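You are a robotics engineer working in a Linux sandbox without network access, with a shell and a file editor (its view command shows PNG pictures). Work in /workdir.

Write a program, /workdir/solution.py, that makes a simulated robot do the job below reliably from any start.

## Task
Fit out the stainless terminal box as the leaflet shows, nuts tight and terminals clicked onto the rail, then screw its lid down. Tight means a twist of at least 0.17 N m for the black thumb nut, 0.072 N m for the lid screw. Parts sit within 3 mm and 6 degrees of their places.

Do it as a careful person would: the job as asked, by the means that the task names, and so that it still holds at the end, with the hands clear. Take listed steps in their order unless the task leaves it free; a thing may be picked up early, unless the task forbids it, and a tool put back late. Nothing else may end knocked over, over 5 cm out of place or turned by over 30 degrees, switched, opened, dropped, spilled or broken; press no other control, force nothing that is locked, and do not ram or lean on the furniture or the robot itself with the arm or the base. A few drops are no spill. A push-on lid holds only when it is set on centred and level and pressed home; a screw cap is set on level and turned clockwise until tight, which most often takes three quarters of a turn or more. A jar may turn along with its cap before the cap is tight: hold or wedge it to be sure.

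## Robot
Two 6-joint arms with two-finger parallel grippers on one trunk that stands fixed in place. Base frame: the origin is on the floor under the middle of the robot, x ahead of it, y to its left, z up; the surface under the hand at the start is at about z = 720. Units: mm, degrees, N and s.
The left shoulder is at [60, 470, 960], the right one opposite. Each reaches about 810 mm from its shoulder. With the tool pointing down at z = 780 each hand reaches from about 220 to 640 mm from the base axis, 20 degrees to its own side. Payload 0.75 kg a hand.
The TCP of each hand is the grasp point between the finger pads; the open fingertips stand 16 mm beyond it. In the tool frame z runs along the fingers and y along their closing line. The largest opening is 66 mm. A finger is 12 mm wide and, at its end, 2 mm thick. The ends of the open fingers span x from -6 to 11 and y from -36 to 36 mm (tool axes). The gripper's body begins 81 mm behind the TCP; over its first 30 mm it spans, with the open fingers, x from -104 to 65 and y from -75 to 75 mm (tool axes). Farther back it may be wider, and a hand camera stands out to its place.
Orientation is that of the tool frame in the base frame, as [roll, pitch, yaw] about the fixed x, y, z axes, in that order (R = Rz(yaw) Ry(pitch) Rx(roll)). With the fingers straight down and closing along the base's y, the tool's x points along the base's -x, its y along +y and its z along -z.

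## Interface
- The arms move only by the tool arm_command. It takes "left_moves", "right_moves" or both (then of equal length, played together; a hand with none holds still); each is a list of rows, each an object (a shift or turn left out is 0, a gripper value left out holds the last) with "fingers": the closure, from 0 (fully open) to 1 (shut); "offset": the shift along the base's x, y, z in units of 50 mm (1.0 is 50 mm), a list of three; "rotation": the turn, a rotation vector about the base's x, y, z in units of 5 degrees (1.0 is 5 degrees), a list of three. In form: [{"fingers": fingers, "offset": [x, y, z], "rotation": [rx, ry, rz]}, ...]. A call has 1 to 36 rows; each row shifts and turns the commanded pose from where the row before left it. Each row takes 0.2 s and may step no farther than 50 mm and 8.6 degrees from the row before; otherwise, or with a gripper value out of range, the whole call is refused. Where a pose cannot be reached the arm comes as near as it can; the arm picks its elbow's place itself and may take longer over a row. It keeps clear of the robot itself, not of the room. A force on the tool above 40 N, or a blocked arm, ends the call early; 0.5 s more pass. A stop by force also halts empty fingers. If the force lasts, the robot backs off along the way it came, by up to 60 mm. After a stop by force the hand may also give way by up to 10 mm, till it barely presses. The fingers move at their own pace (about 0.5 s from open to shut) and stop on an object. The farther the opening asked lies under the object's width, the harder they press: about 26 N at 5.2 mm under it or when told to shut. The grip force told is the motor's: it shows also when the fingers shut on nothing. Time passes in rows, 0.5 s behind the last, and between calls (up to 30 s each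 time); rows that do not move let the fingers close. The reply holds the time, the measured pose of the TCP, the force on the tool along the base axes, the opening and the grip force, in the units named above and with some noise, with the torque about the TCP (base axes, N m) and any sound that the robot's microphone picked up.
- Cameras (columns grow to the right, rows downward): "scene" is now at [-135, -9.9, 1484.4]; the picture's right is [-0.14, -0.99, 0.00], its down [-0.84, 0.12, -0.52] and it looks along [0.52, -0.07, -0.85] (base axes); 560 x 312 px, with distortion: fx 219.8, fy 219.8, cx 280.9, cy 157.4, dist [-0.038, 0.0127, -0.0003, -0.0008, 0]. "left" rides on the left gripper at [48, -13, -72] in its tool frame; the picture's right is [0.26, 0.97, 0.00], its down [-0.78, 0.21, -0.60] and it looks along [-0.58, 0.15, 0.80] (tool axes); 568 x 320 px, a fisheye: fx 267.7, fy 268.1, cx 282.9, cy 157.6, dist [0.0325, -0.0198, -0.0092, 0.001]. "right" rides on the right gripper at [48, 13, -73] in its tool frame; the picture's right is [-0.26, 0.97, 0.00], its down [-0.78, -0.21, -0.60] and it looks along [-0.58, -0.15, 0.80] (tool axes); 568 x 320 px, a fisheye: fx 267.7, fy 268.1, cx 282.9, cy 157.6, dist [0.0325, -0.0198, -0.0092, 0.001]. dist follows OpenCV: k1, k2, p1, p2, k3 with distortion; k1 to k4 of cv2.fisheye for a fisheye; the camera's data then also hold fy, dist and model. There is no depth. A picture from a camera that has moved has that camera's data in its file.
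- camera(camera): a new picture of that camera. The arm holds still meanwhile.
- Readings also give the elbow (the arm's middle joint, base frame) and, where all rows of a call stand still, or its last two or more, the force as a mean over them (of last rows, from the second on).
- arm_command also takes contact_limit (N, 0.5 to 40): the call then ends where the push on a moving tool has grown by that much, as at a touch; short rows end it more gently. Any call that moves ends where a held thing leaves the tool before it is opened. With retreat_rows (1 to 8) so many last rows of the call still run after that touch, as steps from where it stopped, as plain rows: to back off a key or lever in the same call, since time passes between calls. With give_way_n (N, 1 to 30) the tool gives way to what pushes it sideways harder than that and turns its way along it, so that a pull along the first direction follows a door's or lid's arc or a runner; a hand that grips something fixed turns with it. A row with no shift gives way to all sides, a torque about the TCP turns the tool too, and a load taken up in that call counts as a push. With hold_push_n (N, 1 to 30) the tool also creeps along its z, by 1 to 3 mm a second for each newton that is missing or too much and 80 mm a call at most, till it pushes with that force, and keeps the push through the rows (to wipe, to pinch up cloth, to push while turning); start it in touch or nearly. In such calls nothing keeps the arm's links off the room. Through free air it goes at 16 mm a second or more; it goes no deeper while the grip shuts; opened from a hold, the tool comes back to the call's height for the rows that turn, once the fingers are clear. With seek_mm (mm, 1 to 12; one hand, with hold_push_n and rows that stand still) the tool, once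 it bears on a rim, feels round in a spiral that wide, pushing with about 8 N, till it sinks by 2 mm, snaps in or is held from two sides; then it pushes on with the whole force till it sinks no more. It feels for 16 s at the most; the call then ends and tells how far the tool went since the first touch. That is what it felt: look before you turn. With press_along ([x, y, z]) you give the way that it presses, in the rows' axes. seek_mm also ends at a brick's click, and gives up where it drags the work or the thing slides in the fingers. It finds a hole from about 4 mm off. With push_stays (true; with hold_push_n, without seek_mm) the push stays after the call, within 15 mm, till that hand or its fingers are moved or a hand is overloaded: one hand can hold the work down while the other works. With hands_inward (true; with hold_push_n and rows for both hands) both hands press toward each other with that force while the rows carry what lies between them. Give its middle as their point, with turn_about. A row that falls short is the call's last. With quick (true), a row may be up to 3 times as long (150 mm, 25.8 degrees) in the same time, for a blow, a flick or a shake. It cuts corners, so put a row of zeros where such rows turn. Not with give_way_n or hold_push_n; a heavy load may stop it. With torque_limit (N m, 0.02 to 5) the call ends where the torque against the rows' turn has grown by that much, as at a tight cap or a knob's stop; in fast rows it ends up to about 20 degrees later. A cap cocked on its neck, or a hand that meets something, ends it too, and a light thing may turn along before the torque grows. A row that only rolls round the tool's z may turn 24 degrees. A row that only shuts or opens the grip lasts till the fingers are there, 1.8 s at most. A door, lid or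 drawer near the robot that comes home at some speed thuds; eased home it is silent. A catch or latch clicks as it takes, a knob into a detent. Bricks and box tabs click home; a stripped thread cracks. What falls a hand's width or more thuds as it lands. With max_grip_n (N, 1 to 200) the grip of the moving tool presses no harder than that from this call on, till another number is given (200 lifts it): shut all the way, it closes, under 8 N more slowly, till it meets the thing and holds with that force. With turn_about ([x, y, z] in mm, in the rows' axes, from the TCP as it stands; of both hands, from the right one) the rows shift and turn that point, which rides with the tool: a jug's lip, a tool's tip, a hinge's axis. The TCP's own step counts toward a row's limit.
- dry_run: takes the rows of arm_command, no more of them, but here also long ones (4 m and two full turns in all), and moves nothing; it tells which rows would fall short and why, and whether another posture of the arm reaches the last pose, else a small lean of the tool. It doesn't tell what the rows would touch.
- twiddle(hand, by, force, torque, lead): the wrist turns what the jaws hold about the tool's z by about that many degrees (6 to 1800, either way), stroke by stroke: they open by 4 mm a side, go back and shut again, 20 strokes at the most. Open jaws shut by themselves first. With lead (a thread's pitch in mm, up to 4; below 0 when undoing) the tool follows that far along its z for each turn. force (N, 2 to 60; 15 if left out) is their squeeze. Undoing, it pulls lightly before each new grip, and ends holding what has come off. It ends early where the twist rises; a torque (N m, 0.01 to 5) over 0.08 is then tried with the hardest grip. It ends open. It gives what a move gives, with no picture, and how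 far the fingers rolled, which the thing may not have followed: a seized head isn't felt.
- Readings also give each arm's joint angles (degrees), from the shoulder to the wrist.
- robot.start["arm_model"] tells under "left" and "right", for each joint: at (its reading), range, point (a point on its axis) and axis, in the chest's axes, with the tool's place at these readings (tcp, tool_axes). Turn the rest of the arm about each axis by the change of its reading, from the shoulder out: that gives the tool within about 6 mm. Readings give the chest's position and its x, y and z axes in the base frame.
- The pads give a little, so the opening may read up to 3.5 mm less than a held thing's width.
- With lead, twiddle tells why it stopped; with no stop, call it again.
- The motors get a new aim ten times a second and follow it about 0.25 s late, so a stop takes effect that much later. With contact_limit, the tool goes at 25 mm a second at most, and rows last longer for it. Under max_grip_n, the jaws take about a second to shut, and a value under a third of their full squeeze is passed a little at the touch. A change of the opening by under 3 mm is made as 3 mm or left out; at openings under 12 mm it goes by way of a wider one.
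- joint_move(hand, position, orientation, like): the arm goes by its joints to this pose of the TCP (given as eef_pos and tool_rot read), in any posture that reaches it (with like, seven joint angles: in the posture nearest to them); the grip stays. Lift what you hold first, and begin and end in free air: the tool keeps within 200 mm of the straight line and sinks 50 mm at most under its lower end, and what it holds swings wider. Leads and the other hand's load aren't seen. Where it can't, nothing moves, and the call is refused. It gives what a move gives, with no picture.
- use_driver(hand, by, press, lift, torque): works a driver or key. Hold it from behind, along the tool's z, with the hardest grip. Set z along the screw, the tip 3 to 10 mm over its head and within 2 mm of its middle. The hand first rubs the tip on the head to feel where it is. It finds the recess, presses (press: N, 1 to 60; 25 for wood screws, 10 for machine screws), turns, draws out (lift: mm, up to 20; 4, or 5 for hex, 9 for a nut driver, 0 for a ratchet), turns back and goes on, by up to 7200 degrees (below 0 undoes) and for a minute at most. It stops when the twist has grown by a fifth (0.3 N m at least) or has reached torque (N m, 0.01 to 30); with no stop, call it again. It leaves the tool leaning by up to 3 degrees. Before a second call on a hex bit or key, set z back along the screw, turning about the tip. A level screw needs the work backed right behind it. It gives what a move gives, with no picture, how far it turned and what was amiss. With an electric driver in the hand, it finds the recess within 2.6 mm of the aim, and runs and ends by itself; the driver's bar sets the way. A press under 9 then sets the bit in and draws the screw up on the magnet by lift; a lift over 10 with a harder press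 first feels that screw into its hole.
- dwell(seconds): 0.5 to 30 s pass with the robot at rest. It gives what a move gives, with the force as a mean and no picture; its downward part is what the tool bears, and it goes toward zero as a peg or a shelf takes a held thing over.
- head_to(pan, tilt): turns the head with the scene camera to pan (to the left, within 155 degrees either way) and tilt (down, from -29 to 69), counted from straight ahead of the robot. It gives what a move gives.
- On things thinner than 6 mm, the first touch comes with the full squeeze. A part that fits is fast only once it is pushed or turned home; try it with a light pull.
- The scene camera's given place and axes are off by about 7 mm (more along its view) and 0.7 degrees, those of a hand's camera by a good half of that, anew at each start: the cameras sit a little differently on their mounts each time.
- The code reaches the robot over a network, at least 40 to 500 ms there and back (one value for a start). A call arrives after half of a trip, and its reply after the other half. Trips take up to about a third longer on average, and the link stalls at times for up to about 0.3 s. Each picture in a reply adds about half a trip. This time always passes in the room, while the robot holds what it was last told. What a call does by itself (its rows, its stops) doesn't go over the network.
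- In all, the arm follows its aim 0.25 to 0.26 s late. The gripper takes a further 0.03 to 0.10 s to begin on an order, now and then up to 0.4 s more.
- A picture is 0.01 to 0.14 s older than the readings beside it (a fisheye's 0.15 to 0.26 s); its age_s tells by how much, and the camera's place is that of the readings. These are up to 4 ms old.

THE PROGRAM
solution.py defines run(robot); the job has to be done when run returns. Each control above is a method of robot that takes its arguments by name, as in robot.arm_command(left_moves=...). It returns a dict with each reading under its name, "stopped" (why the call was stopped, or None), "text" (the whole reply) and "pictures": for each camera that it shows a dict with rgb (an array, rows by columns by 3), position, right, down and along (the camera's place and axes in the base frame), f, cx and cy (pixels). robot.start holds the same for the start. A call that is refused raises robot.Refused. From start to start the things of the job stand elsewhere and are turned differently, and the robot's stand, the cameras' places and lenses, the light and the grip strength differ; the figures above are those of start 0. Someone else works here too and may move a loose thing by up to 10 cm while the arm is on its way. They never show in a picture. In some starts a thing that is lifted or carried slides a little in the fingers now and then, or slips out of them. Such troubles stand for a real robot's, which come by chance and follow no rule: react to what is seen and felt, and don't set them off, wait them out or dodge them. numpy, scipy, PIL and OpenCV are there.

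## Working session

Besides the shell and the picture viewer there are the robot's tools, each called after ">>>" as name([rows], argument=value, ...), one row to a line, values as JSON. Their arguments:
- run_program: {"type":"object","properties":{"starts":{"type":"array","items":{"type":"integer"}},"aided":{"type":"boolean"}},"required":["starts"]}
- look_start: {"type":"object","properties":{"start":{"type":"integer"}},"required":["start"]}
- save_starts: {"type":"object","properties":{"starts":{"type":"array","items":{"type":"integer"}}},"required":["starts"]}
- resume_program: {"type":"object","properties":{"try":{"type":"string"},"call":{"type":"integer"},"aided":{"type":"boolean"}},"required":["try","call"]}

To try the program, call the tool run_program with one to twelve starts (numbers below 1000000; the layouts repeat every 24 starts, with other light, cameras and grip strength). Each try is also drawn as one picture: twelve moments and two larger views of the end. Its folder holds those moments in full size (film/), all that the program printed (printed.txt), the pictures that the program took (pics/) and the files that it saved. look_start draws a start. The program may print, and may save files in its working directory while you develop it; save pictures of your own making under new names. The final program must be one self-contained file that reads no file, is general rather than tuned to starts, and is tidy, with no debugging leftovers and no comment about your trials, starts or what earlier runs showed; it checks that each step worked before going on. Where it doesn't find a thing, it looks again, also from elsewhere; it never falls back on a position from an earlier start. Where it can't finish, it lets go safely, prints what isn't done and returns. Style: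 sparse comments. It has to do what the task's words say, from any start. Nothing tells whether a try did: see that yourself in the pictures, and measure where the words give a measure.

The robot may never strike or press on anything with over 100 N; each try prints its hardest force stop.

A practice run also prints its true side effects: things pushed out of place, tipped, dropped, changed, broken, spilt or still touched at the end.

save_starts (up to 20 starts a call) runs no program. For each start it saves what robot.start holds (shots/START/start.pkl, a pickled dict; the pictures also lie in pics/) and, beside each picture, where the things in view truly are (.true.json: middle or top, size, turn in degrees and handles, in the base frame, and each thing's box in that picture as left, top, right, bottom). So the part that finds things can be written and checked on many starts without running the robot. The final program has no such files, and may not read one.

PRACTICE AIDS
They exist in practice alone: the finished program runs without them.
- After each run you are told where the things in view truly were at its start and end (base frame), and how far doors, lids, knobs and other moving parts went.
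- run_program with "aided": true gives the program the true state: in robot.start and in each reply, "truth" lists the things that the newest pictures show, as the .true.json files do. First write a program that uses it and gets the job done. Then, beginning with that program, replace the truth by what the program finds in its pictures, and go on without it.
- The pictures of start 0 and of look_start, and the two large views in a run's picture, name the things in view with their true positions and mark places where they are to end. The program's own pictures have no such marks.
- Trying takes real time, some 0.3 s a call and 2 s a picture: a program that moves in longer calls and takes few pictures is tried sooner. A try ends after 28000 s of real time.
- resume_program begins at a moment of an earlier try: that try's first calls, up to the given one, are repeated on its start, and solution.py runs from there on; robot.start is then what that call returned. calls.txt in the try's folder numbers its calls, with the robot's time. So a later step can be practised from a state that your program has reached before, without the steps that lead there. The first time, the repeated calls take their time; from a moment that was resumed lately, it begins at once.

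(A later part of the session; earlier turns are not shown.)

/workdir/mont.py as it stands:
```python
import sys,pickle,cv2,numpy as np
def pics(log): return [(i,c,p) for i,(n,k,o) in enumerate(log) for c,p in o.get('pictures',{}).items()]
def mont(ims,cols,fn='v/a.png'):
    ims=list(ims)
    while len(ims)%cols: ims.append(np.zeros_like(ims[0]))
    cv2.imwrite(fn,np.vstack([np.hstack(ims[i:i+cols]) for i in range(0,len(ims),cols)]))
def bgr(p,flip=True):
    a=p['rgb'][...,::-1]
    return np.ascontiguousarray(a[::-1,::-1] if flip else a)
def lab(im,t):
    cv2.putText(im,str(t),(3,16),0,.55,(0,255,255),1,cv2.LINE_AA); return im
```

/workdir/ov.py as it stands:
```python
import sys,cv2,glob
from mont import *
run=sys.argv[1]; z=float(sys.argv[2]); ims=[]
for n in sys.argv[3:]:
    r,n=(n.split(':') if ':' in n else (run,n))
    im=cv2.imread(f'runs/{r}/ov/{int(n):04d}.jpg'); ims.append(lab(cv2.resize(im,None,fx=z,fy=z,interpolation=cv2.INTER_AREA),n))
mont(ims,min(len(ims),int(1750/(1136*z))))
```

```bash
cd /workdir; cut -c1-190 runs/016_start8/log.txt | grep -v "^.*  line\|settle" | sed 's/tau \[[^]]*\]//' | head -70
```

```text
115 267   TRUE inal rail [466 -50 746] y-90 t0 |  terminal [463 -3 766] y-90 t0
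115 267   look r 0.4s box 0.88/3/174 green 0.89/1/143 rail 0.84/7/320 inhand [0.5 0.1 -0.3 0.2 -0.0 0.1]
121 274   lower to 0.0: True h 0.6 [0.1 -5.0 0.6 0.4 -0.7 -0.2]
121 274    FEEL on rail w 47.0 g 28.8 F [1.9 0.8 9.4]  lag [0.03 1.54 0.02 -0.43 0.41 -0.16] tip [467.1 -4.7 750.8]
122 280   wiggle (2.5, 1.5): h 0.8 [-0.9 -7.4 0.8 -0.1 0.1 -0.1]
122 280    FEEL wiggled w 47.0 g 28.9 F [-1.0 -0.9 1.6]  lag [0.34 1.04 -0.69 -0.23 0.38 0.27] tip [466.3 -6.9 751.0]
123 280   TRUE inal rail [464 -51 746] y-90 t0 |  terminal [464 -5 756] y-90 t0
123 280   look r 0.4s box 0.89/5/114 green 0.91/1/135 rail! 0.85/101/292 inhand [0.5 0.1 -0.4 0.2 -0.2 0.1]
124 281    FEEL slid w 47.0 g 29.3 F [4.7 2.6 3.9]  lag [0.66 0.42 -0.10 -0.25 -0.42 0.41] tip [468.1 -4.1 750.7]
125 282    FEEL slid w 47.0 g 28.8 F [3.1 2.2 -0.1]  lag [0.47 0.41 0.03 -0.08 -0.26 0.16] tip [467.6 -2.0 751.0]
126 283    FEEL slid w 47.0 g 29.3 F [6.1 4.4 2.9]  lag [0.12 0.34 0.05 0.07 -0.15 -0.05] tip [467.3 -1.5 750.7]
127 284    FEEL slid w 47.0 g 28.9 F [6.7 4.2 3.8]  lag [0.13 0.50 -0.23 -0.06 0.13 -0.20] tip [467.4 -1.6 750.7]
128 284   TRUE inal rail [465 -49 746] y-90 t0 |  terminal [465 0 756] y-91 t2
128 284   look r 0.4s box 0.89/2/114 green 0.84/1/135 rail 0.80/13/283 inhand [0.5 0.1 -0.4 0.2 -0.2 0.1]
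128 284 AT [0.6 -1.4 0.5 1.4 -0.7 -0.5]
128 284 STATE 128 before press
129 286    FEEL press 3 w 47.0 g 29.4 F [6.6 5.7 6.1]  lag [0.07 1.21 0.24 -0.55 0.36 0.10] tip [467.5 -1.6 750.7]
130 287    FEEL press 6 w 47.0 g 28.8 F [6.4 4.8 10.9]  lag [0.08 1.93 0.54 -0.82 0.66 0.14] tip [467.5 -1.6 750.7]
131 288   TEXT arm_command None heard: snap
131 288    FEEL press 9 w 47.0 g 29.3 F [5.0 6.9 11.9]  lag [0.04 2.57 0.55 -0.94 0.98 0.19] tip [467.4 -1.7 750.7]
132 290    FEEL press 12 w 47.0 g 28.9 F [1.9 4.4 14.5]  lag [-0.13 3.03 0.91 -1.00 1.04 0.17] tip [466.8 -0.8 750.6]
133 291    FEEL press 15 w 47.0 g 29.3 F [6.9 8.0 19.2]  lag [-0.05 3.45 1.36 -1.30 0.93 0.23] tip [466.8 -0.7 750.6]
134 292    FEEL press 18 w 47.0 g 28.7 F [1.5 2.9 23.8]  lag [0.01 3.96 1.62 -1.51 1.02 0.29] tip [466.8 -0.7 750.5]
135 294    FEEL press 22 w 47.0 g 29.2 F [4.9 5.0 28.4]  lag [-0.03 4.60 2.06 -1.66 1.05 0.19] tip [466.9 -0.6 750.5]
136 295    FEEL press 26 w 47.0 g 28.4 F [0.8 3.1 30.7]  lag [-0.09 5.29 2.39 -1.87 1.17 0.24] tip [466.8 -0.6 750.4]
137 295   TRUE inal rail [464 -51 746] y-90 t1 |  terminal [464 1 756] y-91 t1
137 295   look r 0.4s box 0.91/10/112 green 0.79/2/100 rail! 0.74/48/284 inhand [0.6 0.1 -0.5 0.1 -1.1 0.1]
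137 295 AT [-0.1 -0.4 0.4 0.8 -0.9 -0.6]
138 297    FEEL eased w 47.0 g 29.3 F [1.5 3.5 -1.1]  lag [-0.03 0.31 -0.68 -0.21 0.55 0.17] tip [466.2 -0.5 750.4]
139 298    jaws 59.0 -> 58.8 0.0N
141 300   TRUE inal rail [464 -51 746] y-90 t0 |  terminal [464 1 756] y-91 t0
141 300   look r 0.4s fing 0.83/0/169 box 0.76/2/232 rail! 0.82/32/339 green 0.92/1/130 
141 300 STATE 141 terminal in
141 300  PICK grey terminal [323 -462 726] right cost 12.1 lean 40 w 48 final False square True
142 311   go r [-19 35 109 24 74 23] [1.0 -0.5 0.5 -0.1 0.5 0.3]
143 311   TRUE inal rail [464 -51 746] y-90 t0 |  terminal [464 1 756] y-91 t0
143 311   look r 1.9s fing 0.99/1/169 grey  0.84/4/153 grey  0.71/1/128 green 0.85/1/31 blue  0.92/1/67 
144 315    jaws 59.0 -> 58.8 0.1N
147 319    jaws 0.0 -> 47.0 28.5N
148 320  SET [381 -301 720] lean -50
150 332   go r [0 32 125 77 55 -147] [0.3 0.1 -1.4 -0.2 0.2 0.4]
151 332   TRUE inal rail [464 -51 746] y-90 t0 |  terminal [464 1 756] y-91 t0 |  terminal [379 -299 766] y-90 t0
151 332   look r 0.5s grey  0.77/1/102 box 0.75/2/140 screw 0.99/0/64 red t 1.00/1/36 grey  0.79/0/140 white 0.84/1/59 inhand [0.3 -0.2 -0.7 0.4 -0.6 -0.1]
154 336    jaws 59.0 -> 58.8 0.0N
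155 338  PICK grey terminal [383 -301 737] right cost 0.8 lean 10 w 48 final True square True
157 350   go r [19 19 121 19 39 104] [-0.4 -0.7 -0.2 0.5 -0.0 -0.4]
158 350   TRUE inal rail [464 -51 746] y-90 t0 |  terminal [464 1 756] y-91 t0
158 350   look r 1.6s fing 0.98/3/169 grey  0.85/2/135 drive 0.75/4/48 screw 1.00/1/47 grey  0.87/1/81 red t 0.96/1/128 green 1.00/0/36 blue  0.93/1/19 lid s 0.66/1/54 lid s 0.44/2/22 cable 
159 353    jaws 59.0 -> 58.8 0.1N
163 358    jaws 0.0 -> 47.0 28.6N
165 364   go r [44 60 40 11 74 139] [-4.4 1.6 -0.8 0.0 -0.2 0.1]
166 364   TRUE inal rail [464 -51 746] y-90 t0 |  terminal [464 1 756] y-91 t0 |  terminal [461 -10 795] y-90 t0
166 364   look r 0.5s box 0.77/2/236 grey  0.88/0/144 rail 0.74/24/253 green 0.91/1/103 inhand [-0.9 -0.1 -1.6 0.2 0.2 0.0]
166 364 STATE 166 terminal offered
171 370   TRUE inal rail [464 -51 746] y-90 t0 |  terminal [464 1 756] y-91 t0 |  terminal [464 -17 762] y-90 t0
171 370   look r 0.4s box 0.82/3/117 grey  0.60/0/152 rail! 0.72/33/238 green 0.86/4/142 inhand [-1.0 -0.0 -1.7 0.0 -0.3 0.0]
176 375   lower to 0.0: True h 0.4 [-0.5 -5.2 0.4 0.6 -0.7 -0.4]
176 375    FEEL on rail w 47.0 g 29.5 F [-1.5 -2.3 3.9]  lag [-0.01 1.00 -0.34 0.10 -0.01 -0.52] tip [466.7 -16.7 749.5]
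177 380   wiggle (2.5, 1.5): h 0.3 [-0.5 -8.1 0.3 -0.3 0.2 -0.2]
177 380    FEEL wiggled w 47.0 g 29.4 F [-4.8 -5.6 2.8]  lag [0.41 0.99 -0.65 0.02 0.19 0.12] tip [466.8 -19.4 749.4]
178 380   TRUE inal rail [464 -51 746] y-90 t0 |  terminal [464 1 756] y-90 t0 |  terminal [464 -19 756] y-90 t0
178 380   look r 0.3s box 0.78/2/99 grey  0.70/1/146 rail! 0.67/33/255 green 0.78/8/143 inhand [-1.0 0.1 -1.7 -0.1 -0.6 -0.1]
179 382    FEEL slid w 47.0 g 28.7 F [1.1 0.4 0.9]  lag [0.36 0.44 0.10 0.01 -0.31 0.26] tip [466.9 -12.7 750.6]
180 383    FEEL slid w 47.0 g 28.5 F [5.7 5.2 4.5]  lag [-0.00 0.45 -0.03 0.30 -0.05 -0.32] tip [467.1 -12.6 750.6]
181 384    FEEL slid w 47.0 g 28.9 F [7.2 6.1 3.6]  lag [0.02 0.49 -0.11 0.22 0.01 -0.35] tip [467.1 -12.6 750.6]
182 385    FEEL slid w 47.0 g 28.7 F [6.2 6.4 3.8]  lag [0.00 0.36 0.18 0.29 -0.25 -0.41] tip [467.1 -12.6 750.6]
183 385   TRUE inal rail [465 -51 746] y-90 t0 |  terminal [465 1 756] y-90 t0 |  terminal [465 -12 757] y-90 t2
183 385   look r 0.3s box 0.86/4/110 grey  0.79/0/98 rail 0.77/28/277 green 0.84/11/136 inhand [-1.1 0.1 -1.7 -0.1 -0.8 -0.0]
183 385 AT [0.1 -0.9 1.3 0.6 -0.9 -0.4]
183 385 STATE 183 before press
```

```bash
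cd /workdir && grep -v "  line\|settle\|jaws\|look" runs/014_start11/log.txt | sed 's/F \[[^]]*\] tau \[[^]]* \([^ ]*\)\]/t6 \1/; s/lag \[[^]]* \([^ ]*\)\]/lag6 \1/; s/terminal rail[^|]*|//' | cut -c1-130 | head -80
```

```text
109 0 STROKE right 2.0 -300 -420 lean 5
111 260   go r [47 51 58 -5 68 -101] [1.0 1.4 1.2 0.1 -0.0 -0.4]
112 260   TRUE inal rail [465 0 746] y-91 t0 | thumb nut [465 -78 754] y84 t0
114 265    FEEL shut 0 w 22.0 g 10.0 t6 0.07 lag6 -0.20 tip [463.3 -80.6 756.6]
115 266    FEEL turn 24 tw 0.120 w 22.0 g 9.9 t6 -0.12 lag6 0.11 tip [463.3 -80.8 756.7]
116 268    FEEL turn 48 tw 0.111 w 21.7 g 10.2 t6 -0.11 lag6 0.35 tip [462.9 -81.1 756.5]
117 270    FEEL turn 72 tw 0.096 w 21.7 g 9.6 t6 -0.10 lag6 0.05 tip [462.5 -81.0 756.3]
118 271    FEEL turn 96 tw 0.102 w 21.7 g 10.3 t6 -0.10 lag6 0.33 tip [462.5 -81.0 756.0]
119 273    FEEL turn 120 tw 0.081 w 21.7 g 10.5 t6 -0.08 lag6 0.06 tip [463.2 -80.6 756.0]
122 279   TRUE inal rail [466 0 746] y-90 t0 | thumb nut [466 -77 753] y-37 t0
122 279   HEIGHT [1.0 0.7 8.5]
125 284    FEEL shut 1 w 23.2 g 10.2 t6 0.01 lag6 0.00 tip [463.5 -81.2 754.9]
126 286    FEEL turn 144 tw 0.110 w 23.2 g 9.7 t6 -0.11 lag6 0.26 tip [463.1 -81.5 754.6]
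127 288    FEEL turn 168 tw 0.080 w 23.2 g 10.4 t6 -0.08 lag6 0.41 tip [462.7 -81.3 754.7]
128 290    FEEL turn 192 tw 0.071 w 23.2 g 9.6 t6 -0.07 lag6 0.49 tip [462.7 -81.4 754.2]
129 292    FEEL turn 216 tw 0.108 w 23.2 g 10.1 t6 -0.11 lag6 0.46 tip [462.5 -81.4 754.3]
130 293    FEEL turn 240 tw 0.104 w 23.2 g 9.4 t6 -0.10 lag6 0.59 tip [462.2 -81.1 754.3]
135 303    FEEL shut 2 w 23.2 g 9.4 t6 0.05 lag6 -0.25 tip [462.1 -80.2 754.1]
136 306    FEEL turn 300 tw 0.057 w 23.2 g 10.3 t6 -0.06 lag6 0.19 tip [462.6 -80.2 753.6]
137 309    FEEL turn 360 tw 0.098 w 22.9 g 10.0 t6 -0.10 lag6 0.59 tip [463.3 -80.5 753.2]
140 315   TRUE inal rail [465 -1 746] y-90 t0 | thumb nut [465 -78 753] y85 t0
140 315   HEIGHT [0.6 0.7 8.5]
143 321    FEEL shut 3 w 22.0 g 9.5 t6 0.00 lag6 0.03 tip [462.9 -80.6 752.9]
144 324    FEEL turn 420 tw 0.076 w 21.7 g 10.3 t6 -0.08 lag6 0.29 tip [462.4 -80.8 752.5]
145 327    FEEL turn 480 tw 0.119 w 21.7 g 9.8 t6 -0.12 lag6 0.51 tip [462.6 -81.0 752.5]
150 337    FEEL shut 4 w 23.2 g 9.6 t6 -0.00 lag6 -0.05 tip [462.3 -80.8 751.8]
151 340    FEEL turn 540 tw 0.097 w 23.2 g 9.8 t6 -0.10 lag6 0.48 tip [462.2 -81.0 751.3]
152 343    FEEL turn 600 tw 0.085 w 23.2 g 9.5 t6 -0.09 lag6 0.48 tip [462.0 -80.8 751.0]
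155 348   TRUE inal rail [465 -1 746] y-90 t0 | thumb nut [464 -78 752] y-157 t0
155 348   HEIGHT [0.3 0.7 8.1]
158 354    FEEL shut 5 w 23.2 g 10.3 t6 -0.01 lag6 -0.38 tip [462.5 -80.5 750.7]
159 357    FEEL turn 660 tw 0.052 w 22.9 g 10.0 t6 -0.05 lag6 0.38 tip [462.3 -81.1 750.2]
160 360    FEEL turn 720 tw 0.079 w 22.9 g 9.9 t6 -0.08 lag6 0.41 tip [462.6 -81.0 749.9]
165 370    FEEL shut 6 w 22.0 g 9.7 t6 -0.06 lag6 -0.18 tip [463.4 -81.7 750.1]
166 373    FEEL turn 780 tw 0.076 w 22.0 g 9.8 t6 -0.08 lag6 0.50 tip [462.3 -82.2 749.8]
167 376    FEEL turn 840 tw 0.128 w 21.7 g 9.7 t6 -0.13 lag6 0.39 tip [461.4 -81.3 749.7]
170 382   TRUE inal rail [465 0 746] y-90 t0 | thumb nut [465 -77 751] y-37 t0
170 382   HEIGHT [0.3 0.7 6.9]
173 387    FEEL shut 7 w 23.2 g 10.0 t6 -0.02 lag6 -0.04 tip [462.7 -80.6 747.5]
174 390    FEEL turn 900 tw 0.082 w 23.2 g 10.0 t6 -0.08 lag6 0.47 tip [462.1 -80.7 748.0]
175 393    FEEL turn 960 tw 0.047 w 23.2 g 9.4 t6 -0.05 lag6 0.59 tip [462.1 -80.9 747.7]
180 403    FEEL shut 8 w 23.2 g 9.8 t6 -0.00 lag6 -0.21 tip [462.7 -81.0 746.3]
181 406    FEEL turn 1020 tw 0.074 w 21.7 g 9.6 t6 -0.08 lag6 0.01 tip [462.2 -80.4 747.2]
182 409    FEEL turn 1080 tw 0.097 w 21.7 g 10.3 t6 -0.10 lag6 0.64 tip [462.5 -80.5 747.2]
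185 415   TRUE inal rail [464 -1 746] y-89 t0 | thumb nut [464 -78 751] y97 t0
185 415   HEIGHT [0.1 0.8 6.8]
188 420    FEEL shut 9 w 23.2 g 9.5 t6 0.04 lag6 0.13 tip [462.6 -80.7 746.4]
189 424    FEEL turn 1140 tw 0.079 w 22.9 g 9.6 t6 -0.08 lag6 0.29 tip [462.0 -81.0 745.7]
190 427    FEEL turn 1200 tw 0.074 w 22.9 g 10.3 t6 -0.07 lag6 0.59 tip [462.0 -80.9 745.8]
195 437    FEEL shut 10 w 23.2 g 9.4 t6 0.01 lag6 -0.02 tip [461.8 -80.7 745.4]
196 440    FEEL turn 1260 tw 0.064 w 22.9 g 9.7 t6 -0.07 lag6 0.73 tip [462.2 -80.4 745.2]
197 443    FEEL turn 1320 tw 0.099 w 22.9 g 9.8 t6 -0.10 lag6 0.66 tip [462.6 -80.8 745.2]
197 443 Traceback (most recent call last):
  File "/workdir/harness.py", line 95, in main
    task(b,n)
    ~~~~^^^^^
  File "/workdir/exp3.py", line 34, in nut_turn
    arm,tools,g=turning(b,t,s,low_grip(0,0,18,24),True,20,0.17,12); clutch(b,t,arm,tools,32,(6,12,200,200))
                ~~~~~~~^^^^^^^^^^^^^^^^^^^^^^^^^^^^^^^^^^^^^^^^^^^
  File "/workdir/exp3.py", line 19, in turning
    arm.follow([arm.q]); arm.opening=opening
    ~~~~~~~~~~^^^^^^^^^
  File "/workdir/job.py", line 662, in follow
    self.send(aims + aims[-1:] * rest, **options)
    ~~~~~~~~~^^^^^^^^^^^^^^^^^^^^^^^^^^^^^^^^^^^^
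  File "/workdir/harness.py", line 74, in sd
    try: send(a,aims,**k)
         ~~~~^^^^^^^^^^^^
  File "/workdir/job.py", line 646, in send
    reply = self.robot.arm_command(**{self.side + "_moves": rows[i:i + 36]}, **options)
  File "/workdir/harness.py", line 15, in call
    if time.time()-T0>s.limit: raise SystemExit('time limit')
                               ^^^^^^^^^^^^^^^^^^^^^^^^^^^^^^
SystemExit: time limit

197 443 STATE 197 at the end
```

```bash
cd /workdir && grep -v "  line\|settle\|jaws\|look" runs/015_start10/log.txt | sed 's/F \[[^]]*\] tau \[[^]]* \([^ ]*\)\]/t6 \1/; s/lag \[[^]]* \([^ ]*\)\]/lag6 \1/; s/nless lid[^|]*|//' | cut -c1-130 | head -90
```

```text
84 218   TRUE nless lid [466 49 804] y-90 t0
92 228   lower to 7.5: False h 9.0 [4.2 0.2 9.0 0.5 1.2 0.1]
93 233   wiggle (2.5, 2.0): h 9.3 [2.6 0.5 9.3 -0.1 -0.3 -0.1]
96 236   lower to 7.5: False h 8.5 [2.7 -0.5 8.5 1.1 1.1 0.1]
97 242   wiggle (4.5, 2.0): h 6.9 [0.7 0.9 6.9 0.3 0.2 -0.3]
97 242   lower to 7.5: True h 6.9 [0.7 0.9 6.9 0.3 0.2 -0.3]
99 244   lower to -1.0: True h -1.4 [0.8 -0.5 -1.4 -0.1 0.5 -0.4]
99 244    FEEL lowered w 7.8 g 33.0 t6 0.01 lag6 -0.58 tip [524.4 159.9 802.1]
100 244   TRUE nless lid [466 50 804] y-90 t0
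103 248   TRUE nless lid [466 50 804] y-90 t0
103 248   HEIGHT [0.8 0.7 -2.2]
103 248 STATE 103 standing
103 248 STROKE left 0.8 -342 -522 lean 0
104 254   go l [-33 47 56 -1 74 -141] [2.1 1.5 1.2 0.1 -0.2 0.3]
105 254   TRUE nless lid [466 50 804] y-90 t0
109 259    FEEL shut 0 w 7.8 g 33.0 t6 -0.01 lag6 0.28 tip [523.3 161.5 802.1]
110 261    FEEL turn 24 tw 0.001 w 7.8 g 33.3 t6 -0.01 lag6 0.64 tip [523.5 161.6 801.9]
111 262    FEEL turn 48 tw 0.041 w 7.8 g 32.5 t6 -0.04 lag6 0.51 tip [523.4 161.7 801.7]
112 264    FEEL turn 72 tw 0.030 w 7.8 g 33.0 t6 -0.03 lag6 0.47 tip [523.3 161.6 801.8]
113 265    FEEL turn 96 tw 0.020 w 7.8 g 33.1 t6 -0.02 lag6 0.46 tip [523.3 161.6 801.9]
114 267    FEEL turn 120 tw 0.039 w 7.8 g 32.9 t6 -0.04 lag6 0.53 tip [523.6 161.4 801.9]
115 268    FEEL turn 144 tw 0.050 w 7.8 g 32.9 t6 -0.06 lag6 0.35 tip [523.3 161.4 801.6]
116 270    FEEL turn 168 tw 0.050 w 7.8 g 32.6 t6 -0.06 lag6 0.29 tip [523.4 161.3 801.7]
117 271    FEEL turn 180 tw 0.090 w 7.8 g 33.2 t6 -0.09 lag6 0.34 tip [523.3 161.5 801.5]
120 278   TRUE nless lid [466 50 804] y-90 t0
120 278   HEIGHT [0.8 0.4 0.9]
123 282    FEEL shut 1 w 0.0 g 26.0 t6 0.08 lag6 0.07 tip [525.9 157.1 804.1]
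124 284    FEEL turn 204 tw 0.040 w 0.0 g 25.2 t6 -0.04 lag6 0.46 tip [525.5 156.7 803.5]
125 285    FEEL turn 228 tw 0.039 w 0.0 g 25.8 t6 -0.04 lag6 0.52 tip [525.5 156.7 803.6]
126 287    FEEL turn 252 tw 0.031 w 0.0 g 25.7 t6 -0.03 lag6 0.66 tip [525.3 157.0 803.6]
127 288    FEEL turn 276 tw 0.091 w 0.0 g 25.6 t6 -0.09 lag6 0.69 tip [526.6 156.9 803.3]
128 290    FEEL turn 300 tw 0.061 w 0.0 g 26.4 t6 -0.06 lag6 0.81 tip [526.1 155.9 803.6]
129 291    FEEL turn 324 tw 0.100 w 0.0 g 25.9 t6 -0.10 lag6 0.56 tip [524.6 155.0 803.8]
130 293    FEEL turn 348 tw 0.070 w 0.0 g 25.9 t6 -0.07 lag6 0.52 tip [522.0 155.8 803.6]
131 294    FEEL turn 360 tw 0.080 w 0.0 g 25.4 t6 -0.08 lag6 0.58 tip [522.2 155.8 803.3]
136 304    FEEL shut 2 w 7.3 g 33.2 t6 0.00 lag6 0.01 tip [523.7 159.4 801.1]
137 307    FEEL turn 420 tw 0.030 w 7.3 g 33.1 t6 -0.03 lag6 0.31 tip [522.3 159.6 800.7]
138 309    FEEL turn 480 tw 0.050 w 7.1 g 33.3 t6 -0.05 lag6 0.72 tip [521.6 161.6 800.6]
139 312    FEEL turn 540 tw 0.069 w 7.5 g 32.8 t6 -0.07 lag6 0.38 tip [523.3 162.6 800.6]
142 319   TRUE nless lid [466 49 804] y-90 t0
142 319   HEIGHT [0.6 0.3 1.0]
145 323    FEEL shut 3 w 7.5 g 32.9 t6 -0.03 lag6 0.33 tip [523.7 160.7 799.6]
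146 326    FEEL turn 600 tw 0.040 w 7.5 g 32.8 t6 -0.04 lag6 0.56 tip [523.2 160.6 799.7]
147 328    FEEL turn 660 tw 0.030 w 7.5 g 32.9 t6 -0.03 lag6 0.55 tip [522.9 161.1 799.5]
148 331    FEEL turn 720 tw 0.060 w 7.5 g 33.1 t6 -0.06 lag6 0.76 tip [523.1 161.5 799.8]
151 339    FEEL shut 4 w 7.8 g 33.4 t6 0.05 lag6 -0.05 tip [522.4 162.4 797.6]
152 342    FEEL turn 780 tw 0.049 w 7.8 g 32.8 t6 -0.05 lag6 0.50 tip [524.3 162.0 797.2]
153 345    FEEL turn 840 tw 0.008 w 7.8 g 32.6 t6 -0.01 lag6 0.77 tip [525.1 160.5 797.2]
154 347    FEEL turn 900 tw 0.031 w 7.8 g 32.2 t6 -0.03 lag6 0.61 tip [522.7 160.1 797.2]
157 354   TRUE nless lid [466 50 804] y-90 t0
157 354   HEIGHT [0.4 0.2 -0.1]
160 358    FEEL shut 5 w 7.7 g 32.9 t6 0.03 lag6 0.14 tip [524.1 160.2 798.2]
161 361    FEEL turn 960 tw 0.090 w 7.8 g 33.1 t6 -0.10 lag6 0.82 tip [522.0 160.2 798.1]
162 364    FEEL turn 1020 tw 0.060 w 7.8 g 32.8 t6 -0.06 lag6 0.75 tip [521.9 162.0 797.9]
163 366    FEEL turn 1080 tw 0.099 w 7.8 g 33.0 t6 -0.10 lag6 0.67 tip [523.1 162.9 798.0]
168 376    FEEL shut 6 w 7.8 g 32.8 t6 0.06 lag6 0.61 tip [523.3 160.8 797.1]
169 379    FEEL turn 1140 tw 0.060 w 7.8 g 33.4 t6 -0.07 lag6 1.01 tip [522.9 160.8 796.6]
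170 382    FEEL turn 1200 tw 0.019 w 7.8 g 32.7 t6 -0.02 lag6 0.66 tip [522.9 161.3 796.7]
171 385    FEEL turn 1260 tw 0.030 w 7.8 g 33.1 t6 -0.03 lag6 0.56 tip [523.1 161.4 797.1]
173 392 Traceback (most recent call last):
  File "/workdir/harness.py", line 95, in main
    task(b,n)
    ~~~~^^^^^
  File "solution.py", line 5, in <lambda>
    task,state={11:(exp3.nut_turn,'012_start11/state_109.pkl'),10:(lambda b,n:exp3.screw_in(b,0),'012_start10/state_80.pkl'),8:(la
                                                                              ~~~~~~~~~~~~~^^^^^
  File "/workdir/exp3.py", line 43, in screw_in
    arm,tools,g=turning(b,t,s,low_grip(0,0,.8,8),True,14,0.13,200); clutch(b,t,arm,tools,16,(200,200))
                ~~~~~~~^^^^^^^^^^^^^^^^^^^^^^^^^^^^^^^^^^^^^^^^^^^
  File "/workdir/exp3.py", line 22, in turning
                                                           ~~~~~~^^^^^^^^^^^^^^^
    view = View(arm.picture(), arm.camera, [(finger_model(round(arm.width, 1)), arm.tool)])
                ~~~~~~~~~~~^^
  File "/workdir/job.py", line 608, in picture
    picture = self.robot.camera(camera=self.side)["pictures"][self.side]
              ~~~~~~~~~~~~~~~~~^^^^^^^^^^^^^^^^^^
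  File "/workdir/harness.py", line 15, in call
    if time.time()-T0>s.limit: raise SystemExit('time limit')
                               ^^^^^^^^^^^^^^^^^^^^^^^^^^^^^^
SystemExit: time limit

173 392 STATE 173 at the end
```

```bash
cd /workdir && ls runs/015_start10 runs/015_start10/ov runs/015_start10/pics runs/015_start10/film; sed -n '/^10[0-9] /,/^137 /p' runs/015_start10/log.txt | grep -v "FEEL turn" | cut -c1-200; tail -32 runs/016_start8/log.txt | grep -v "  line" | sed 's/tau \[[^]]*\]//' | cut -c1-150
```

```text
runs/015_start10:
calls.txt
film
film.png
log.txt
ov
pics
printed.txt
rec.pkl
solution.py
state_103.pkl
state_173.pkl

runs/015_start10/film:
00_0s.png
01_19s.png
02_41s.png
03_69s.png
04_89s.png
05_116s.png
06_149s.png
07_193s.png
08_226s.png
09_270s.png
10_338s.png
11_392s.png

runs/015_start10/ov:
0084.jpg
0084.pkl
0100.jpg
0100.pkl
0103.jpg
0103.pkl
0105.jpg
0120.jpg
0142.jpg
0157.jpg

runs/015_start10/pics:
106_left.json
106_left.png
110_left.json
110_left.png
128_left.json
128_left.png
131_left.json
131_left.png
133_left.json
133_left.png
150_left.json
150_left.png
175_left.json
175_left.png
191_left.json
191_left.png
100 244   TRUE nless lid [466 50 804] y-90 t0
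100 244   look l 0.3s lid s 0.58/1/21 lid 0.88/7/198 rail 0.92/1/37 inhand [-2.1 -0.0 -0.2 1.0 -1.6 0.4]
101 246    jaws 16.0 -> 15.8 0.0N
102 248    line [2.1 1.2 1.7 -0.0 -0.2 0.1]
103 248   TRUE nless lid [466 50 804] y-90 t0
103 248   look l 0.4s box! 0.22/0/19 lid s 0.80/3/35 lid 0.88/5/266 mount 0.89/7/65 rail 0.83/0/84 thumb 0.96/0/19 
103 248   HEIGHT [0.8 0.7 -2.2]
103 248 STATE 103 standing
103 248 STROKE left 0.8 -342 -522 lean 0
104 254   go l [-33 47 56 -1 74 -141] [2.1 1.5 1.2 0.1 -0.2 0.3]
105 254   TRUE nless lid [466 50 804] y-90 t0
105 254   look l 0.4s box 0.86/3/39 lid s 0.69/0/38 lid 0.82/1/170 mount 0.95/2/181 rail 0.98/1/83 
106 256    line [2.0 0.4 1.0 0.3 -0.3 0.1]
108 258    settle False [0.8 0.1 1.6 0.5 0.5 0.0]
109 259    jaws 0.0 -> 7.8 33.0N
109 259    FEEL shut 0 w 7.8 g 33.0 F [1.7 -1.9 5.7] tau [-0.34 -3.37 -2.20 -0.18 -0.34 -0.01] lag [0.03 0.75 0.33 -0.27 -0.20 0.28] tip [523.3 161.5 802.1]
120 278   TRUE nless lid [466 50 804] y-90 t0
120 278   look l 0.3s box 0.79/0/53 lid s 0.65/11/38 lid 0.72/4/120 mount 0.99/3/180 
120 278   HEIGHT [0.8 0.4 0.9]
122 281    settle False [2.4 -0.8 3.4 0.4 -0.3 -0.1]
123 282    jaws 0.0 -> 0.0 26.0N
123 282    FEEL shut 1 w 0.0 g 26.0 F [1.4 -1.7 0.2] tau [-0.43 -0.37 -0.62 -0.12 -0.38 0.08] lag [0.26 -0.23 1.46 -0.27 -0.44 0.07] tip [525.9 157.1 804.1]
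135 303    settle False [2.9 -1.2 3.2 -0.1 -0.5 0.0]
136 304    jaws 0.0 -> 7.3 33.2N
136 304    FEEL shut 2 w 7.3 g 33.2 F [-7.6 3.5 3.0] tau [-0.76 -0.54 1.48 -0.22 1.60 0.00] lag [0.13 1.06 0.17 -0.13 0.21 0.01] tip [523.7 159.4 801.1]
178 380   TRUE inal rail [464 -51 746] y-90 t0 |  terminal [464 1 756] y-90 t0 |  terminal [464 -19 756] y-90 t0
178 380   look r 0.3s box 0.78/2/99 grey  0.70/1/146 rail! 0.67/33/255 green 0.78/8/143 inhand [-1.0 0.1 -1.7 -0.1 -0.6 -0.1]
179 382    settle False [-0.5 -1.5 1.3 0.6 -0.7 -0.2]
179 382    FEEL slid w 47.0 g 28.7 F [1.1 0.4 0.9]  lag [0.36 0.44 0.10 0.01 -0.31 0.26] tip [466.9 -12.7 750.6]
180 383    settle False [-0.4 -1.4 -0.1 0.7 -0.9 -0.2]
180 383    FEEL slid w 47.0 g 28.5 F [5.7 5.2 4.5]  lag [-0.00 0.45 -0.03 0.30 -0.05 -0.32] tip [467.1 -12.6 750.6]
181 384    settle False [-0.4 -1.4 -0.1 0.8 -0.9 -0.3]
181 384    FEEL slid w 47.0 g 28.9 F [7.2 6.1 3.6]  lag [0.02 0.49 -0.11 0.22 0.01 -0.35] tip [467.1 -12.6 750.6]
182 385    settle False [-0.4 -1.4 -0.1 0.8 -0.9 -0.3]
182 385    FEEL slid w 47.0 g 28.7 F [6.2 6.4 3.8]  lag [0.00 0.36 0.18 0.29 -0.25 -0.41] tip [467.1 -12.6 750.6]
183 385   TRUE inal rail [465 -51 746] y-90 t0 |  terminal [465 1 756] y-90 t0 |  terminal [465 -12 757] y-90 t2
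183 385   look r 0.3s box 0.86/4/110 grey  0.79/0/98 rail 0.77/28/277 green 0.84/11/136 inhand [-1.1 0.1 -1.7 -0.1 -0.8 -0.0]
183 385 AT [0.1 -0.9 1.3 0.6 -0.9 -0.4]
183 385 STATE 183 before press
184 387    FEEL press 3 w 47.0 g 29.0 F [-0.4 -0.7 6.8]  lag [0.01 1.33 0.04 -0.31 0.51 0.09] tip [467.1 -12.4 750.6]
185 388    FEEL press 6 w 47.0 g 29.4 F [-2.9 -2.8 11.3]  lag [0.01 1.92 0.63 -0.44 0.47 0.10] tip [467.2 -12.5 750.5]
186 389   TEXT arm_command None heard: snap
186 389    FEEL press 9 w 47.0 g 28.4 F [4.8 5.3 15.9]  lag [-0.05 2.17 1.22 -0.47 0.41 0.06] tip [467.2 -12.1 749.5]
187 390    FEEL press 12 w 47.0 g 28.9 F [-0.9 -1.3 16.8]  lag [-0.03 2.74 1.36 -0.53 0.56 -0.00] tip [467.1 -12.1 749.5]
188 392    FEEL press 15 w 47.0 g 28.6 F [-2.0 -1.6 20.4]  lag [0.01 3.22 1.68 -0.63 0.51 0.04] tip [467.1 -12.2 749.5]
189 393    FEEL press 18 w 47.0 g 29.2 F [7.3 6.2 25.7]  lag [0.01 3.76 1.90 -0.76 0.61 0.05] tip [467.2 -12.2 749.3]
190 394    FEEL press 22 w 47.0 g 29.4 F [0.8 1.7 29.1]  lag [-0.02 4.38 2.24 -0.88 0.65 0.03] tip [467.1 -12.3 749.3]
191 396    FEEL press 26 w 47.0 g 29.4 F [0.9 4.0 32.0]  lag [-0.05 5.06 2.52 -1.05 0.80 0.28] tip [467.2 -12.3 749.0]
192 396   TRUE inal rail [465 -51 746] y-90 t1 |  terminal [464 1 756] y-91 t1 |  terminal [464 -12 756] y-90 t1
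192 396   look r 0.3s box 0.74/7/104 grey  0.78/1/90 rail 0.74/19/277 green 0.80/5/126 inhand [-0.7 0.1 -2.1 0.0 -1.4 0.0]
192 396 AT [0.2 -0.4 0.3 -0.1 -1.0 -0.2]
193 398    FEEL eased w 47.0 g 29.0 F [0.8 2.7 1.9]  lag [-0.04 0.33 -0.67 -0.08 0.54 0.02] tip [466.7 -12.0 749.1]
194 399    jaws 59.0 -> 58.8 0.1N
196 401   TRUE inal rail [464 -50 746] y-90 t0 |  terminal [464 2 756] y-90 t0 |  terminal [464 -11 756] y-90 t0
196 401   look r 0.4s fing 0.81/0/169 box 0.77/3/292 rail! 0.87/32/279 green 0.58/7/101 grey  0.72/2/100 
196 401 STATE 196 terminal in
```

```bash
cd /workdir && cat > crop.py <<'E'
import sys,cv2,pickle,numpy as np
from mont import *
# crop.py RUN half zoom n:x:y ...   (raw pictures)
run=sys.argv[1]; h=int(sys.argv[2]); z=float(sys.argv[3]); ims=[]
import glob
for a in sys.argv[4:]:
    n,x,y=a.split(':'); f=sorted(glob.glob(f'runs/{run}/pics/*{int(n):03d}_*.png'))[0]; im=cv2.imread(f); x=int(x); y=int(y)
    im=cv2.copyMakeBorder(im,h,h,h,h,cv2.BORDER_CONSTANT)[y:y+2*h,x:x+2*h]
    ims.append(lab(cv2.resize(im,None,fx=z,fy=z,interpolation=cv2.INTER_CUBIC),n))
mont(ims,min(len(ims),int(1750/(2*h*z))))
E
python ov.py 015_start10 0.75 100 103 120 157
```

```text
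(no output)
```

View /workdir/v/a.png

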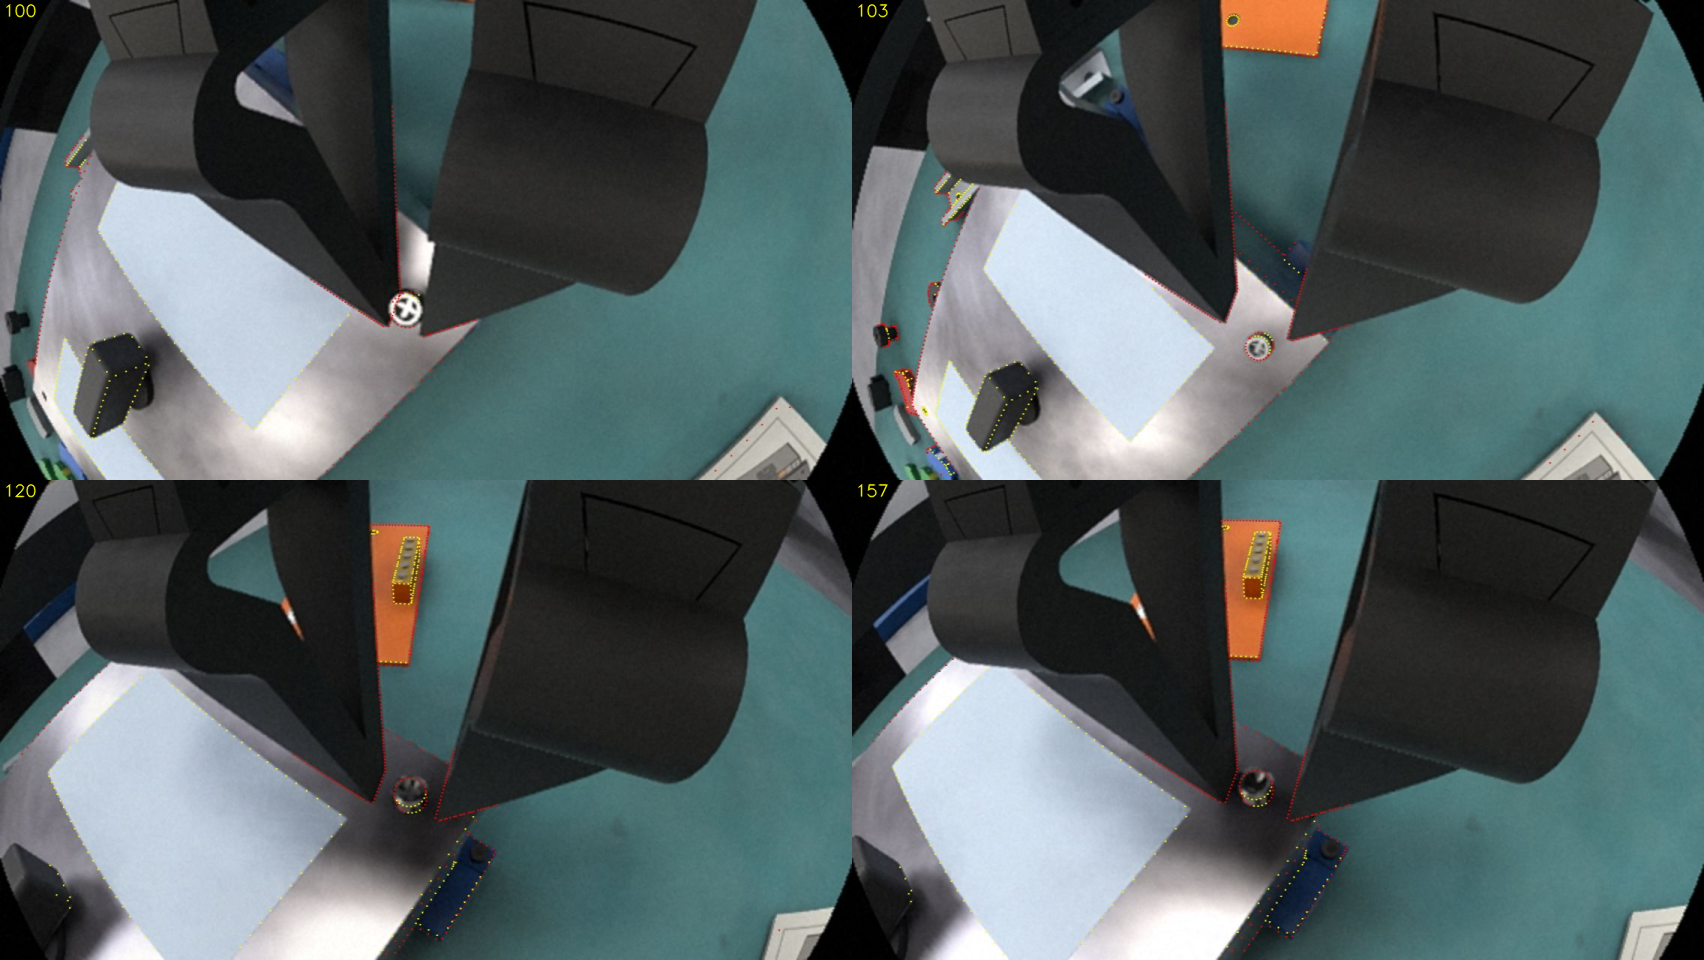

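```bash
cd /workdir && cat > rec.py <<'E'
import pickle,sys,numpy as np
np.set_printoptions(precision=2,suppress=True,linewidth=200)
R=pickle.load(open(f'runs/{sys.argv[1]}/rec.pkl','rb')); a,b=int(sys.argv[2]),int(sys.argv[3]); first=1
for n,side,q0,aim,q,sag,lag,F,M,w,op,load,rows in R:
    if a<=n<=b:
        if first: print('lag',lag.T); first=0
        print(n,side[0],rows,'q',q.round(1),'dq',q-q0,'behind',aim-q-sag,w)
E
python rec.py 015_start10 104 136; python rec.py 014_start11 176 196
```

```text
lag [[ 0.13 -0.17 -0.45  0.33  0.03 -0.21]
 [ 0.28  0.84  0.69  0.14  0.09  0.23]]
104 l 13 q [ -33.3   47.4   56.    -1.1   74.1 -141.1] dq [-10.56  17.28 -46.84  66.32  48.6  -54.97] behind [-0.45  0.78  1.04 -0.23 -0.26  0.15] 15.8
106 l 4 q [ -33.5   49.9   57.5   -0.8   70.3 -141.2] dq [-0.16  2.34  1.77  0.06 -3.96  0.06] behind [-0.27  0.6   1.38 -0.59 -0.51  0.44] 15.8
107 l 1 q [ -33.5   49.8   57.    -0.9   71.  -141. ] dq [-0.   -0.07 -0.5  -0.13  0.72  0.12] behind [ 0.    0.07  0.5  -0.44 -0.24  0.28] 15.8
108 l 1 q [ -33.5   50.2   56.8   -1.1   71.4 -141. ] dq [ 0.01  0.4  -0.25 -0.16  0.39  0.04] behind [-0.01  0.87  0.25 -0.28 -0.19  0.26] 15.8
109 l 1 q [ -33.6   50.3   56.7   -1.1   71.4 -141. ] dq [-0.04  0.12 -0.08 -0.01  0.01 -0.02] behind [ 0.03  0.75  0.33 -0.27 -0.2   0.28] 7.8
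110 l 4 q [ -33.4   50.4   56.6   -1.2   71.1 -117.2] dq [ 0.15  0.03 -0.03 -0.05 -0.31 23.77] behind [ 0.27  0.56  0.37 -0.24 -0.84  0.64] 7.8
111 l 4 q [-33.4  51.   55.5  -1.   71.9 -93.1] dq [-0.02  0.62 -1.16  0.18  0.81 24.17] behind [ 0.02  0.31  0.82 -0.42 -1.3   0.51] 7.8
112 l 4 q [-33.4  50.9  55.6  -1.1  71.4 -69.1] dq [ 0.01 -0.05  0.08 -0.12 -0.48 24.01] behind [-0.01  0.73  0.   -0.3  -0.46  0.47] 7.8
113 l 4 q [-33.5  51.4  54.7  -1.1  72.  -45.1] dq [-0.08  0.44 -0.88 -0.02  0.56 23.92] behind [-0.26  0.62  0.25 -0.14 -0.71  0.46] 7.8
114 l 4 q [-33.7  51.7  54.   -1.   72.3 -21.3] dq [-0.18  0.37 -0.72  0.11  0.38 23.79] behind [-0.22  0.47  0.55 -0.25 -0.89  0.53] 7.8
115 l 4 q [-33.8  51.5  54.4  -1.2  71.8   2.7] dq [-0.12 -0.2   0.45 -0.18 -0.49 24.03] behind [-0.26  0.06  0.86 -0.07 -0.46  0.35] 7.8
116 l 4 q [-34.   51.2  55.   -1.1  71.3  26.6] dq [-0.17 -0.34  0.63  0.03 -0.57 23.9 ] behind [-0.24 -0.72  0.94 -0.11 -0.05  0.29] 7.8
117 l 2 q [-34.   51.   55.5  -1.2  71.   38.5] dq [-0.04 -0.21  0.45 -0.06 -0.31 11.88] behind [ 0.04 -0.62  0.7  -0.05  0.32  0.34] 7.8
118 l 1 q [-34.   51.2  55.1  -1.1  71.4  38.3] dq [-0.03  0.21 -0.41  0.08  0.4  -0.17] behind [ 0.03 -0.21  0.41 -0.08 -0.4   0.17] 7.8
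119 l 11 q [ -33.7   49.7   58.1   -1.    69.8 -141. ] dq [   0.38   -1.52    3.03    0.15   -1.55 -179.33] behind [-0.14 -0.94  0.85 -0.28 -0.06 -0.11] 15.8
121 l 1 q [ -33.6   50.    57.8   -0.7   69.6 -141.1] dq [ 0.04  0.32 -0.09  0.09 -0.25  0.1 ] behind [-0.04  0.89  0.09 -0.09  0.26 -0.1 ] 15.8
122 l 1 q [ -33.6   50.2   57.    -0.7   70.5 -141.1] dq [ 0.01  0.19 -0.86 -0.01  0.87  0.  ] behind [-0.01 -0.19  0.86 -0.35 -0.35 -0.  ] 15.8
123 l 1 q [ -33.9   50.3   56.4   -0.8   70.6 -141.1] dq [-0.26  0.05 -0.59 -0.08  0.1  -0.07] behind [ 0.26 -0.23  1.46 -0.27 -0.44  0.07] 0.0
124 l 4 q [ -33.7   50.3   56.4   -1.1   70.3 -117. ] dq [ 0.15  0.06 -0.   -0.29 -0.32 24.12] behind [ 0.6   0.88  0.71 -0.14 -0.37  0.46] 0.0
125 l 4 q [-33.7  50.5  56.   -1.1  70.3 -93.1] dq [ 0.04  0.19 -0.39  0.01  0.03 23.97] behind [ 0.59  1.05  0.4  -0.13 -0.06  0.52] 0.0
126 l 4 q [-33.7  50.8  55.3  -1.1  70.7 -69.2] dq [ 0.    0.33 -0.65 -0.02  0.35 23.82] behind [ 0.31  1.09  0.33 -0.1  -0.07  0.66] 0.0
127 l 4 q [-33.7  51.4  54.3  -1.1  71.1 -45.3] dq [-0.05  0.58 -1.07  0.06  0.4  23.88] behind [-0.04  0.83  0.79 -0.15 -0.18  0.69] 0.0
128 l 4 q [-34.   51.5  54.   -1.1  71.1 -21.6] dq [-0.23  0.11 -0.27 -0.01  0.01 23.75] behind [ 0.06  0.92  0.67 -0.14 -0.01  0.81] 0.0
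129 l 4 q [-34.2  51.3  54.3  -1.4  70.8   2.5] dq [-0.21 -0.19  0.34 -0.33 -0.22 24.09] behind [0.11 0.55 1.1  0.05 0.14 0.56] 0.0
130 l 4 q [-34.5  51.1  54.9  -1.2  71.1  26.4] dq [-0.31 -0.27  0.55  0.2   0.22 23.89] behind [ 0.28 -0.37  1.28 -0.01 -0.28  0.52] 0.0
131 l 2 q [-34.5  51.1  54.9  -1.4  71.1  38.3] dq [ 0.02  0.04 -0.03 -0.22  0.08 11.88] behind [ 0.5   0.58  1.52  0.22 -0.47  0.58] 0.0
132 l 1 q [-34.5  51.1  53.8  -1.1  71.4  38.3] dq [-0.03  0.03 -1.02  0.3   0.26  0.07] behind [ 0.03 -0.02  1.02 -0.3  -0.25 -0.07] 0.0
133 l 11 q [ -33.5   49.9   58.3   -1.1   69.2 -141. ] dq [   0.98   -1.23    4.45    0.04   -2.19 -179.31] behind [-0.27 -0.91  0.79 -0.31  0.13 -0.15] 16.0
134 l 1 q [ -33.5   49.9   57.8   -1.1   69.8 -141. ] dq [-0.02 -0.07 -0.53 -0.01  0.58 -0.02] behind [ 0.02  0.07  0.53 -0.28 -0.18  0.02] 16.0
135 l 1 q [ -33.5   49.9   57.7   -1.1   69.6 -141. ] dq [ 0.03  0.04 -0.1   0.02 -0.19  0.01] behind [-0.03  1.11  0.1  -0.24  0.6  -0.01] 16.0
136 l 1 q [ -33.7   49.9   57.6   -1.2   70.  -141. ] dq [-0.16  0.05 -0.07 -0.11  0.38 -0.01] behind [ 0.13  1.06  0.17 -0.13  0.21  0.01] 7.3
lag [[ 0.07 -0.25  0.83  0.03 -0.9   0.21]
 [ 0.28  0.72  0.37  0.12  0.09  0.26]]
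176 r 1 q [43.6 62.4 43.9  2.2 77.1 13.9] dq [-0.   -0.04  0.09  0.01 -0.13  0.2 ] behind [ 0.    0.04 -0.09 -0.01  0.13 -0.2 ] 23.2
177 r 8 q [  46.4   55.3   58.7   -4.7   63.8 -100. ] dq [   2.83   -7.07   14.78   -6.87  -13.34 -113.92] behind [ 0.02 -1.71  0.16  0.11  1.05 -0.99] 32.2
178 r 1 q [  46.4   55.2   58.7   -4.8   63.6 -100.2] dq [ 0.02 -0.05  0.06 -0.07 -0.2  -0.17] behind [-0.02 -1.74 -0.06  0.07  1.23 -0.62] 32.2
179 r 1 q [  46.4   55.1   58.8   -4.7   63.5 -100.2] dq [ 0.   -0.09  0.09  0.01 -0.1  -0.  ] behind [-0.   -1.68 -0.09 -0.01  1.27 -0.62] 32.2
180 r 1 q [  46.4   55.    59.    -4.7   63.4 -100.6] dq [ 0.01 -0.12  0.2   0.05 -0.1  -0.41] behind [-0.01 -1.56 -0.29 -0.06  1.37 -0.21] 23.2
181 r 10 q [ 45.8  61.   46.7  -2.7  74.8 -42.3] dq [ -0.64   6.02 -12.35   2.    11.39  58.29] behind [-0.35 -0.1  -0.05  0.01  0.73  0.01] 21.7
182 r 10 q [43.6 62.9 42.9  2.1 77.9 13.7] dq [-2.18  1.87 -3.77  4.79  3.08 56.  ] behind [-0.32 -1.52  0.65 -0.02  0.61  0.64] 21.7
183 r 1 q [43.6 62.9 43.   2.1 77.8 13.8] dq [-0.   -0.03  0.08  0.   -0.08  0.1 ] behind [ 0.    0.03 -0.08 -0.    0.08 -0.1 ] 21.7
184 r 8 q [  46.4   54.8   59.7   -4.5   62.9 -100.6] dq [   2.82   -8.07   16.72   -6.65  -14.86 -114.4 ] behind [-0.   -1.22 -0.87 -0.04  1.93 -0.39] 31.6
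186 r 1 q [  46.4   54.4   60.4   -4.6   62.2 -100.6] dq [ 0.01 -0.3   0.59 -0.01 -0.61 -0.04] behind [-0.01 -1.47 -0.59 -0.33  1.53  0.04] 31.6
187 r 1 q [  46.5   54.2   60.8   -4.9   61.7 -100.4] dq [ 0.04 -0.28  0.44 -0.29 -0.52  0.25] behind [-0.04 -1.48 -0.45 -0.09  1.42  0.13] 31.9
188 r 1 q [  46.5   54.1   60.9   -4.8   61.4 -100.4] dq [ 0.01 -0.06  0.09  0.03 -0.27 -0.01] behind [-0.04 -1.42 -0.54 -0.12  1.69  0.13] 23.2
189 r 10 q [ 45.7  60.9  47.2  -2.6  74.3 -42.6] dq [ -0.75   6.8  -13.66   2.26  12.9   57.82] behind [-0.26  0.   -0.52 -0.11  1.15  0.29] 22.9
190 r 10 q [43.5 62.5 44.1  2.3 76.9 13.8] dq [-2.17  1.56 -3.18  4.83  2.58 56.33] behind [-0.25 -1.04 -0.57 -0.18  1.61  0.59] 22.9
191 r 1 q [43.6 62.4 44.2  2.2 76.6 13.9] dq [ 0.01 -0.03  0.11 -0.04 -0.3   0.14] behind [-0.01  0.03 -0.11  0.04  0.31 -0.14] 22.9
192 r 8 q [  46.6   55.1   59.2   -4.5   63.3 -100.8] dq [   3.     -7.35   15.     -6.72  -13.28 -114.69] behind [-0.14 -1.49 -0.31 -0.09  1.53 -0.19] 31.9
193 r 1 q [  46.5   55.    59.3   -5.3   62.9 -100.2] dq [-0.02 -0.06  0.09 -0.77 -0.38  0.61] behind [ 0.02 -1.73 -0.09 -0.02  1.4   0.12] 31.9
194 r 1 q [  46.5   54.8   59.6   -5.    62.7 -100.2] dq [-0.   -0.17  0.34  0.22 -0.18  0.01] behind [ 0.   -1.6  -0.35  0.05  1.48 -0.35] 31.9
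195 r 1 q [  46.6   54.8   59.8   -5.    62.6 -100.5] dq [ 0.06 -0.1   0.2   0.04 -0.14 -0.33] behind [-0.06 -1.51 -0.54  0.01  1.61 -0.02] 23.2
196 r 10 q [ 45.7  60.9  47.4  -2.6  74.  -43. ] dq [ -0.85   6.13 -12.43   2.42  11.38  57.5 ] behind [-0.32  0.06 -0.73 -0.1   1.51  0.73] 22.9
```

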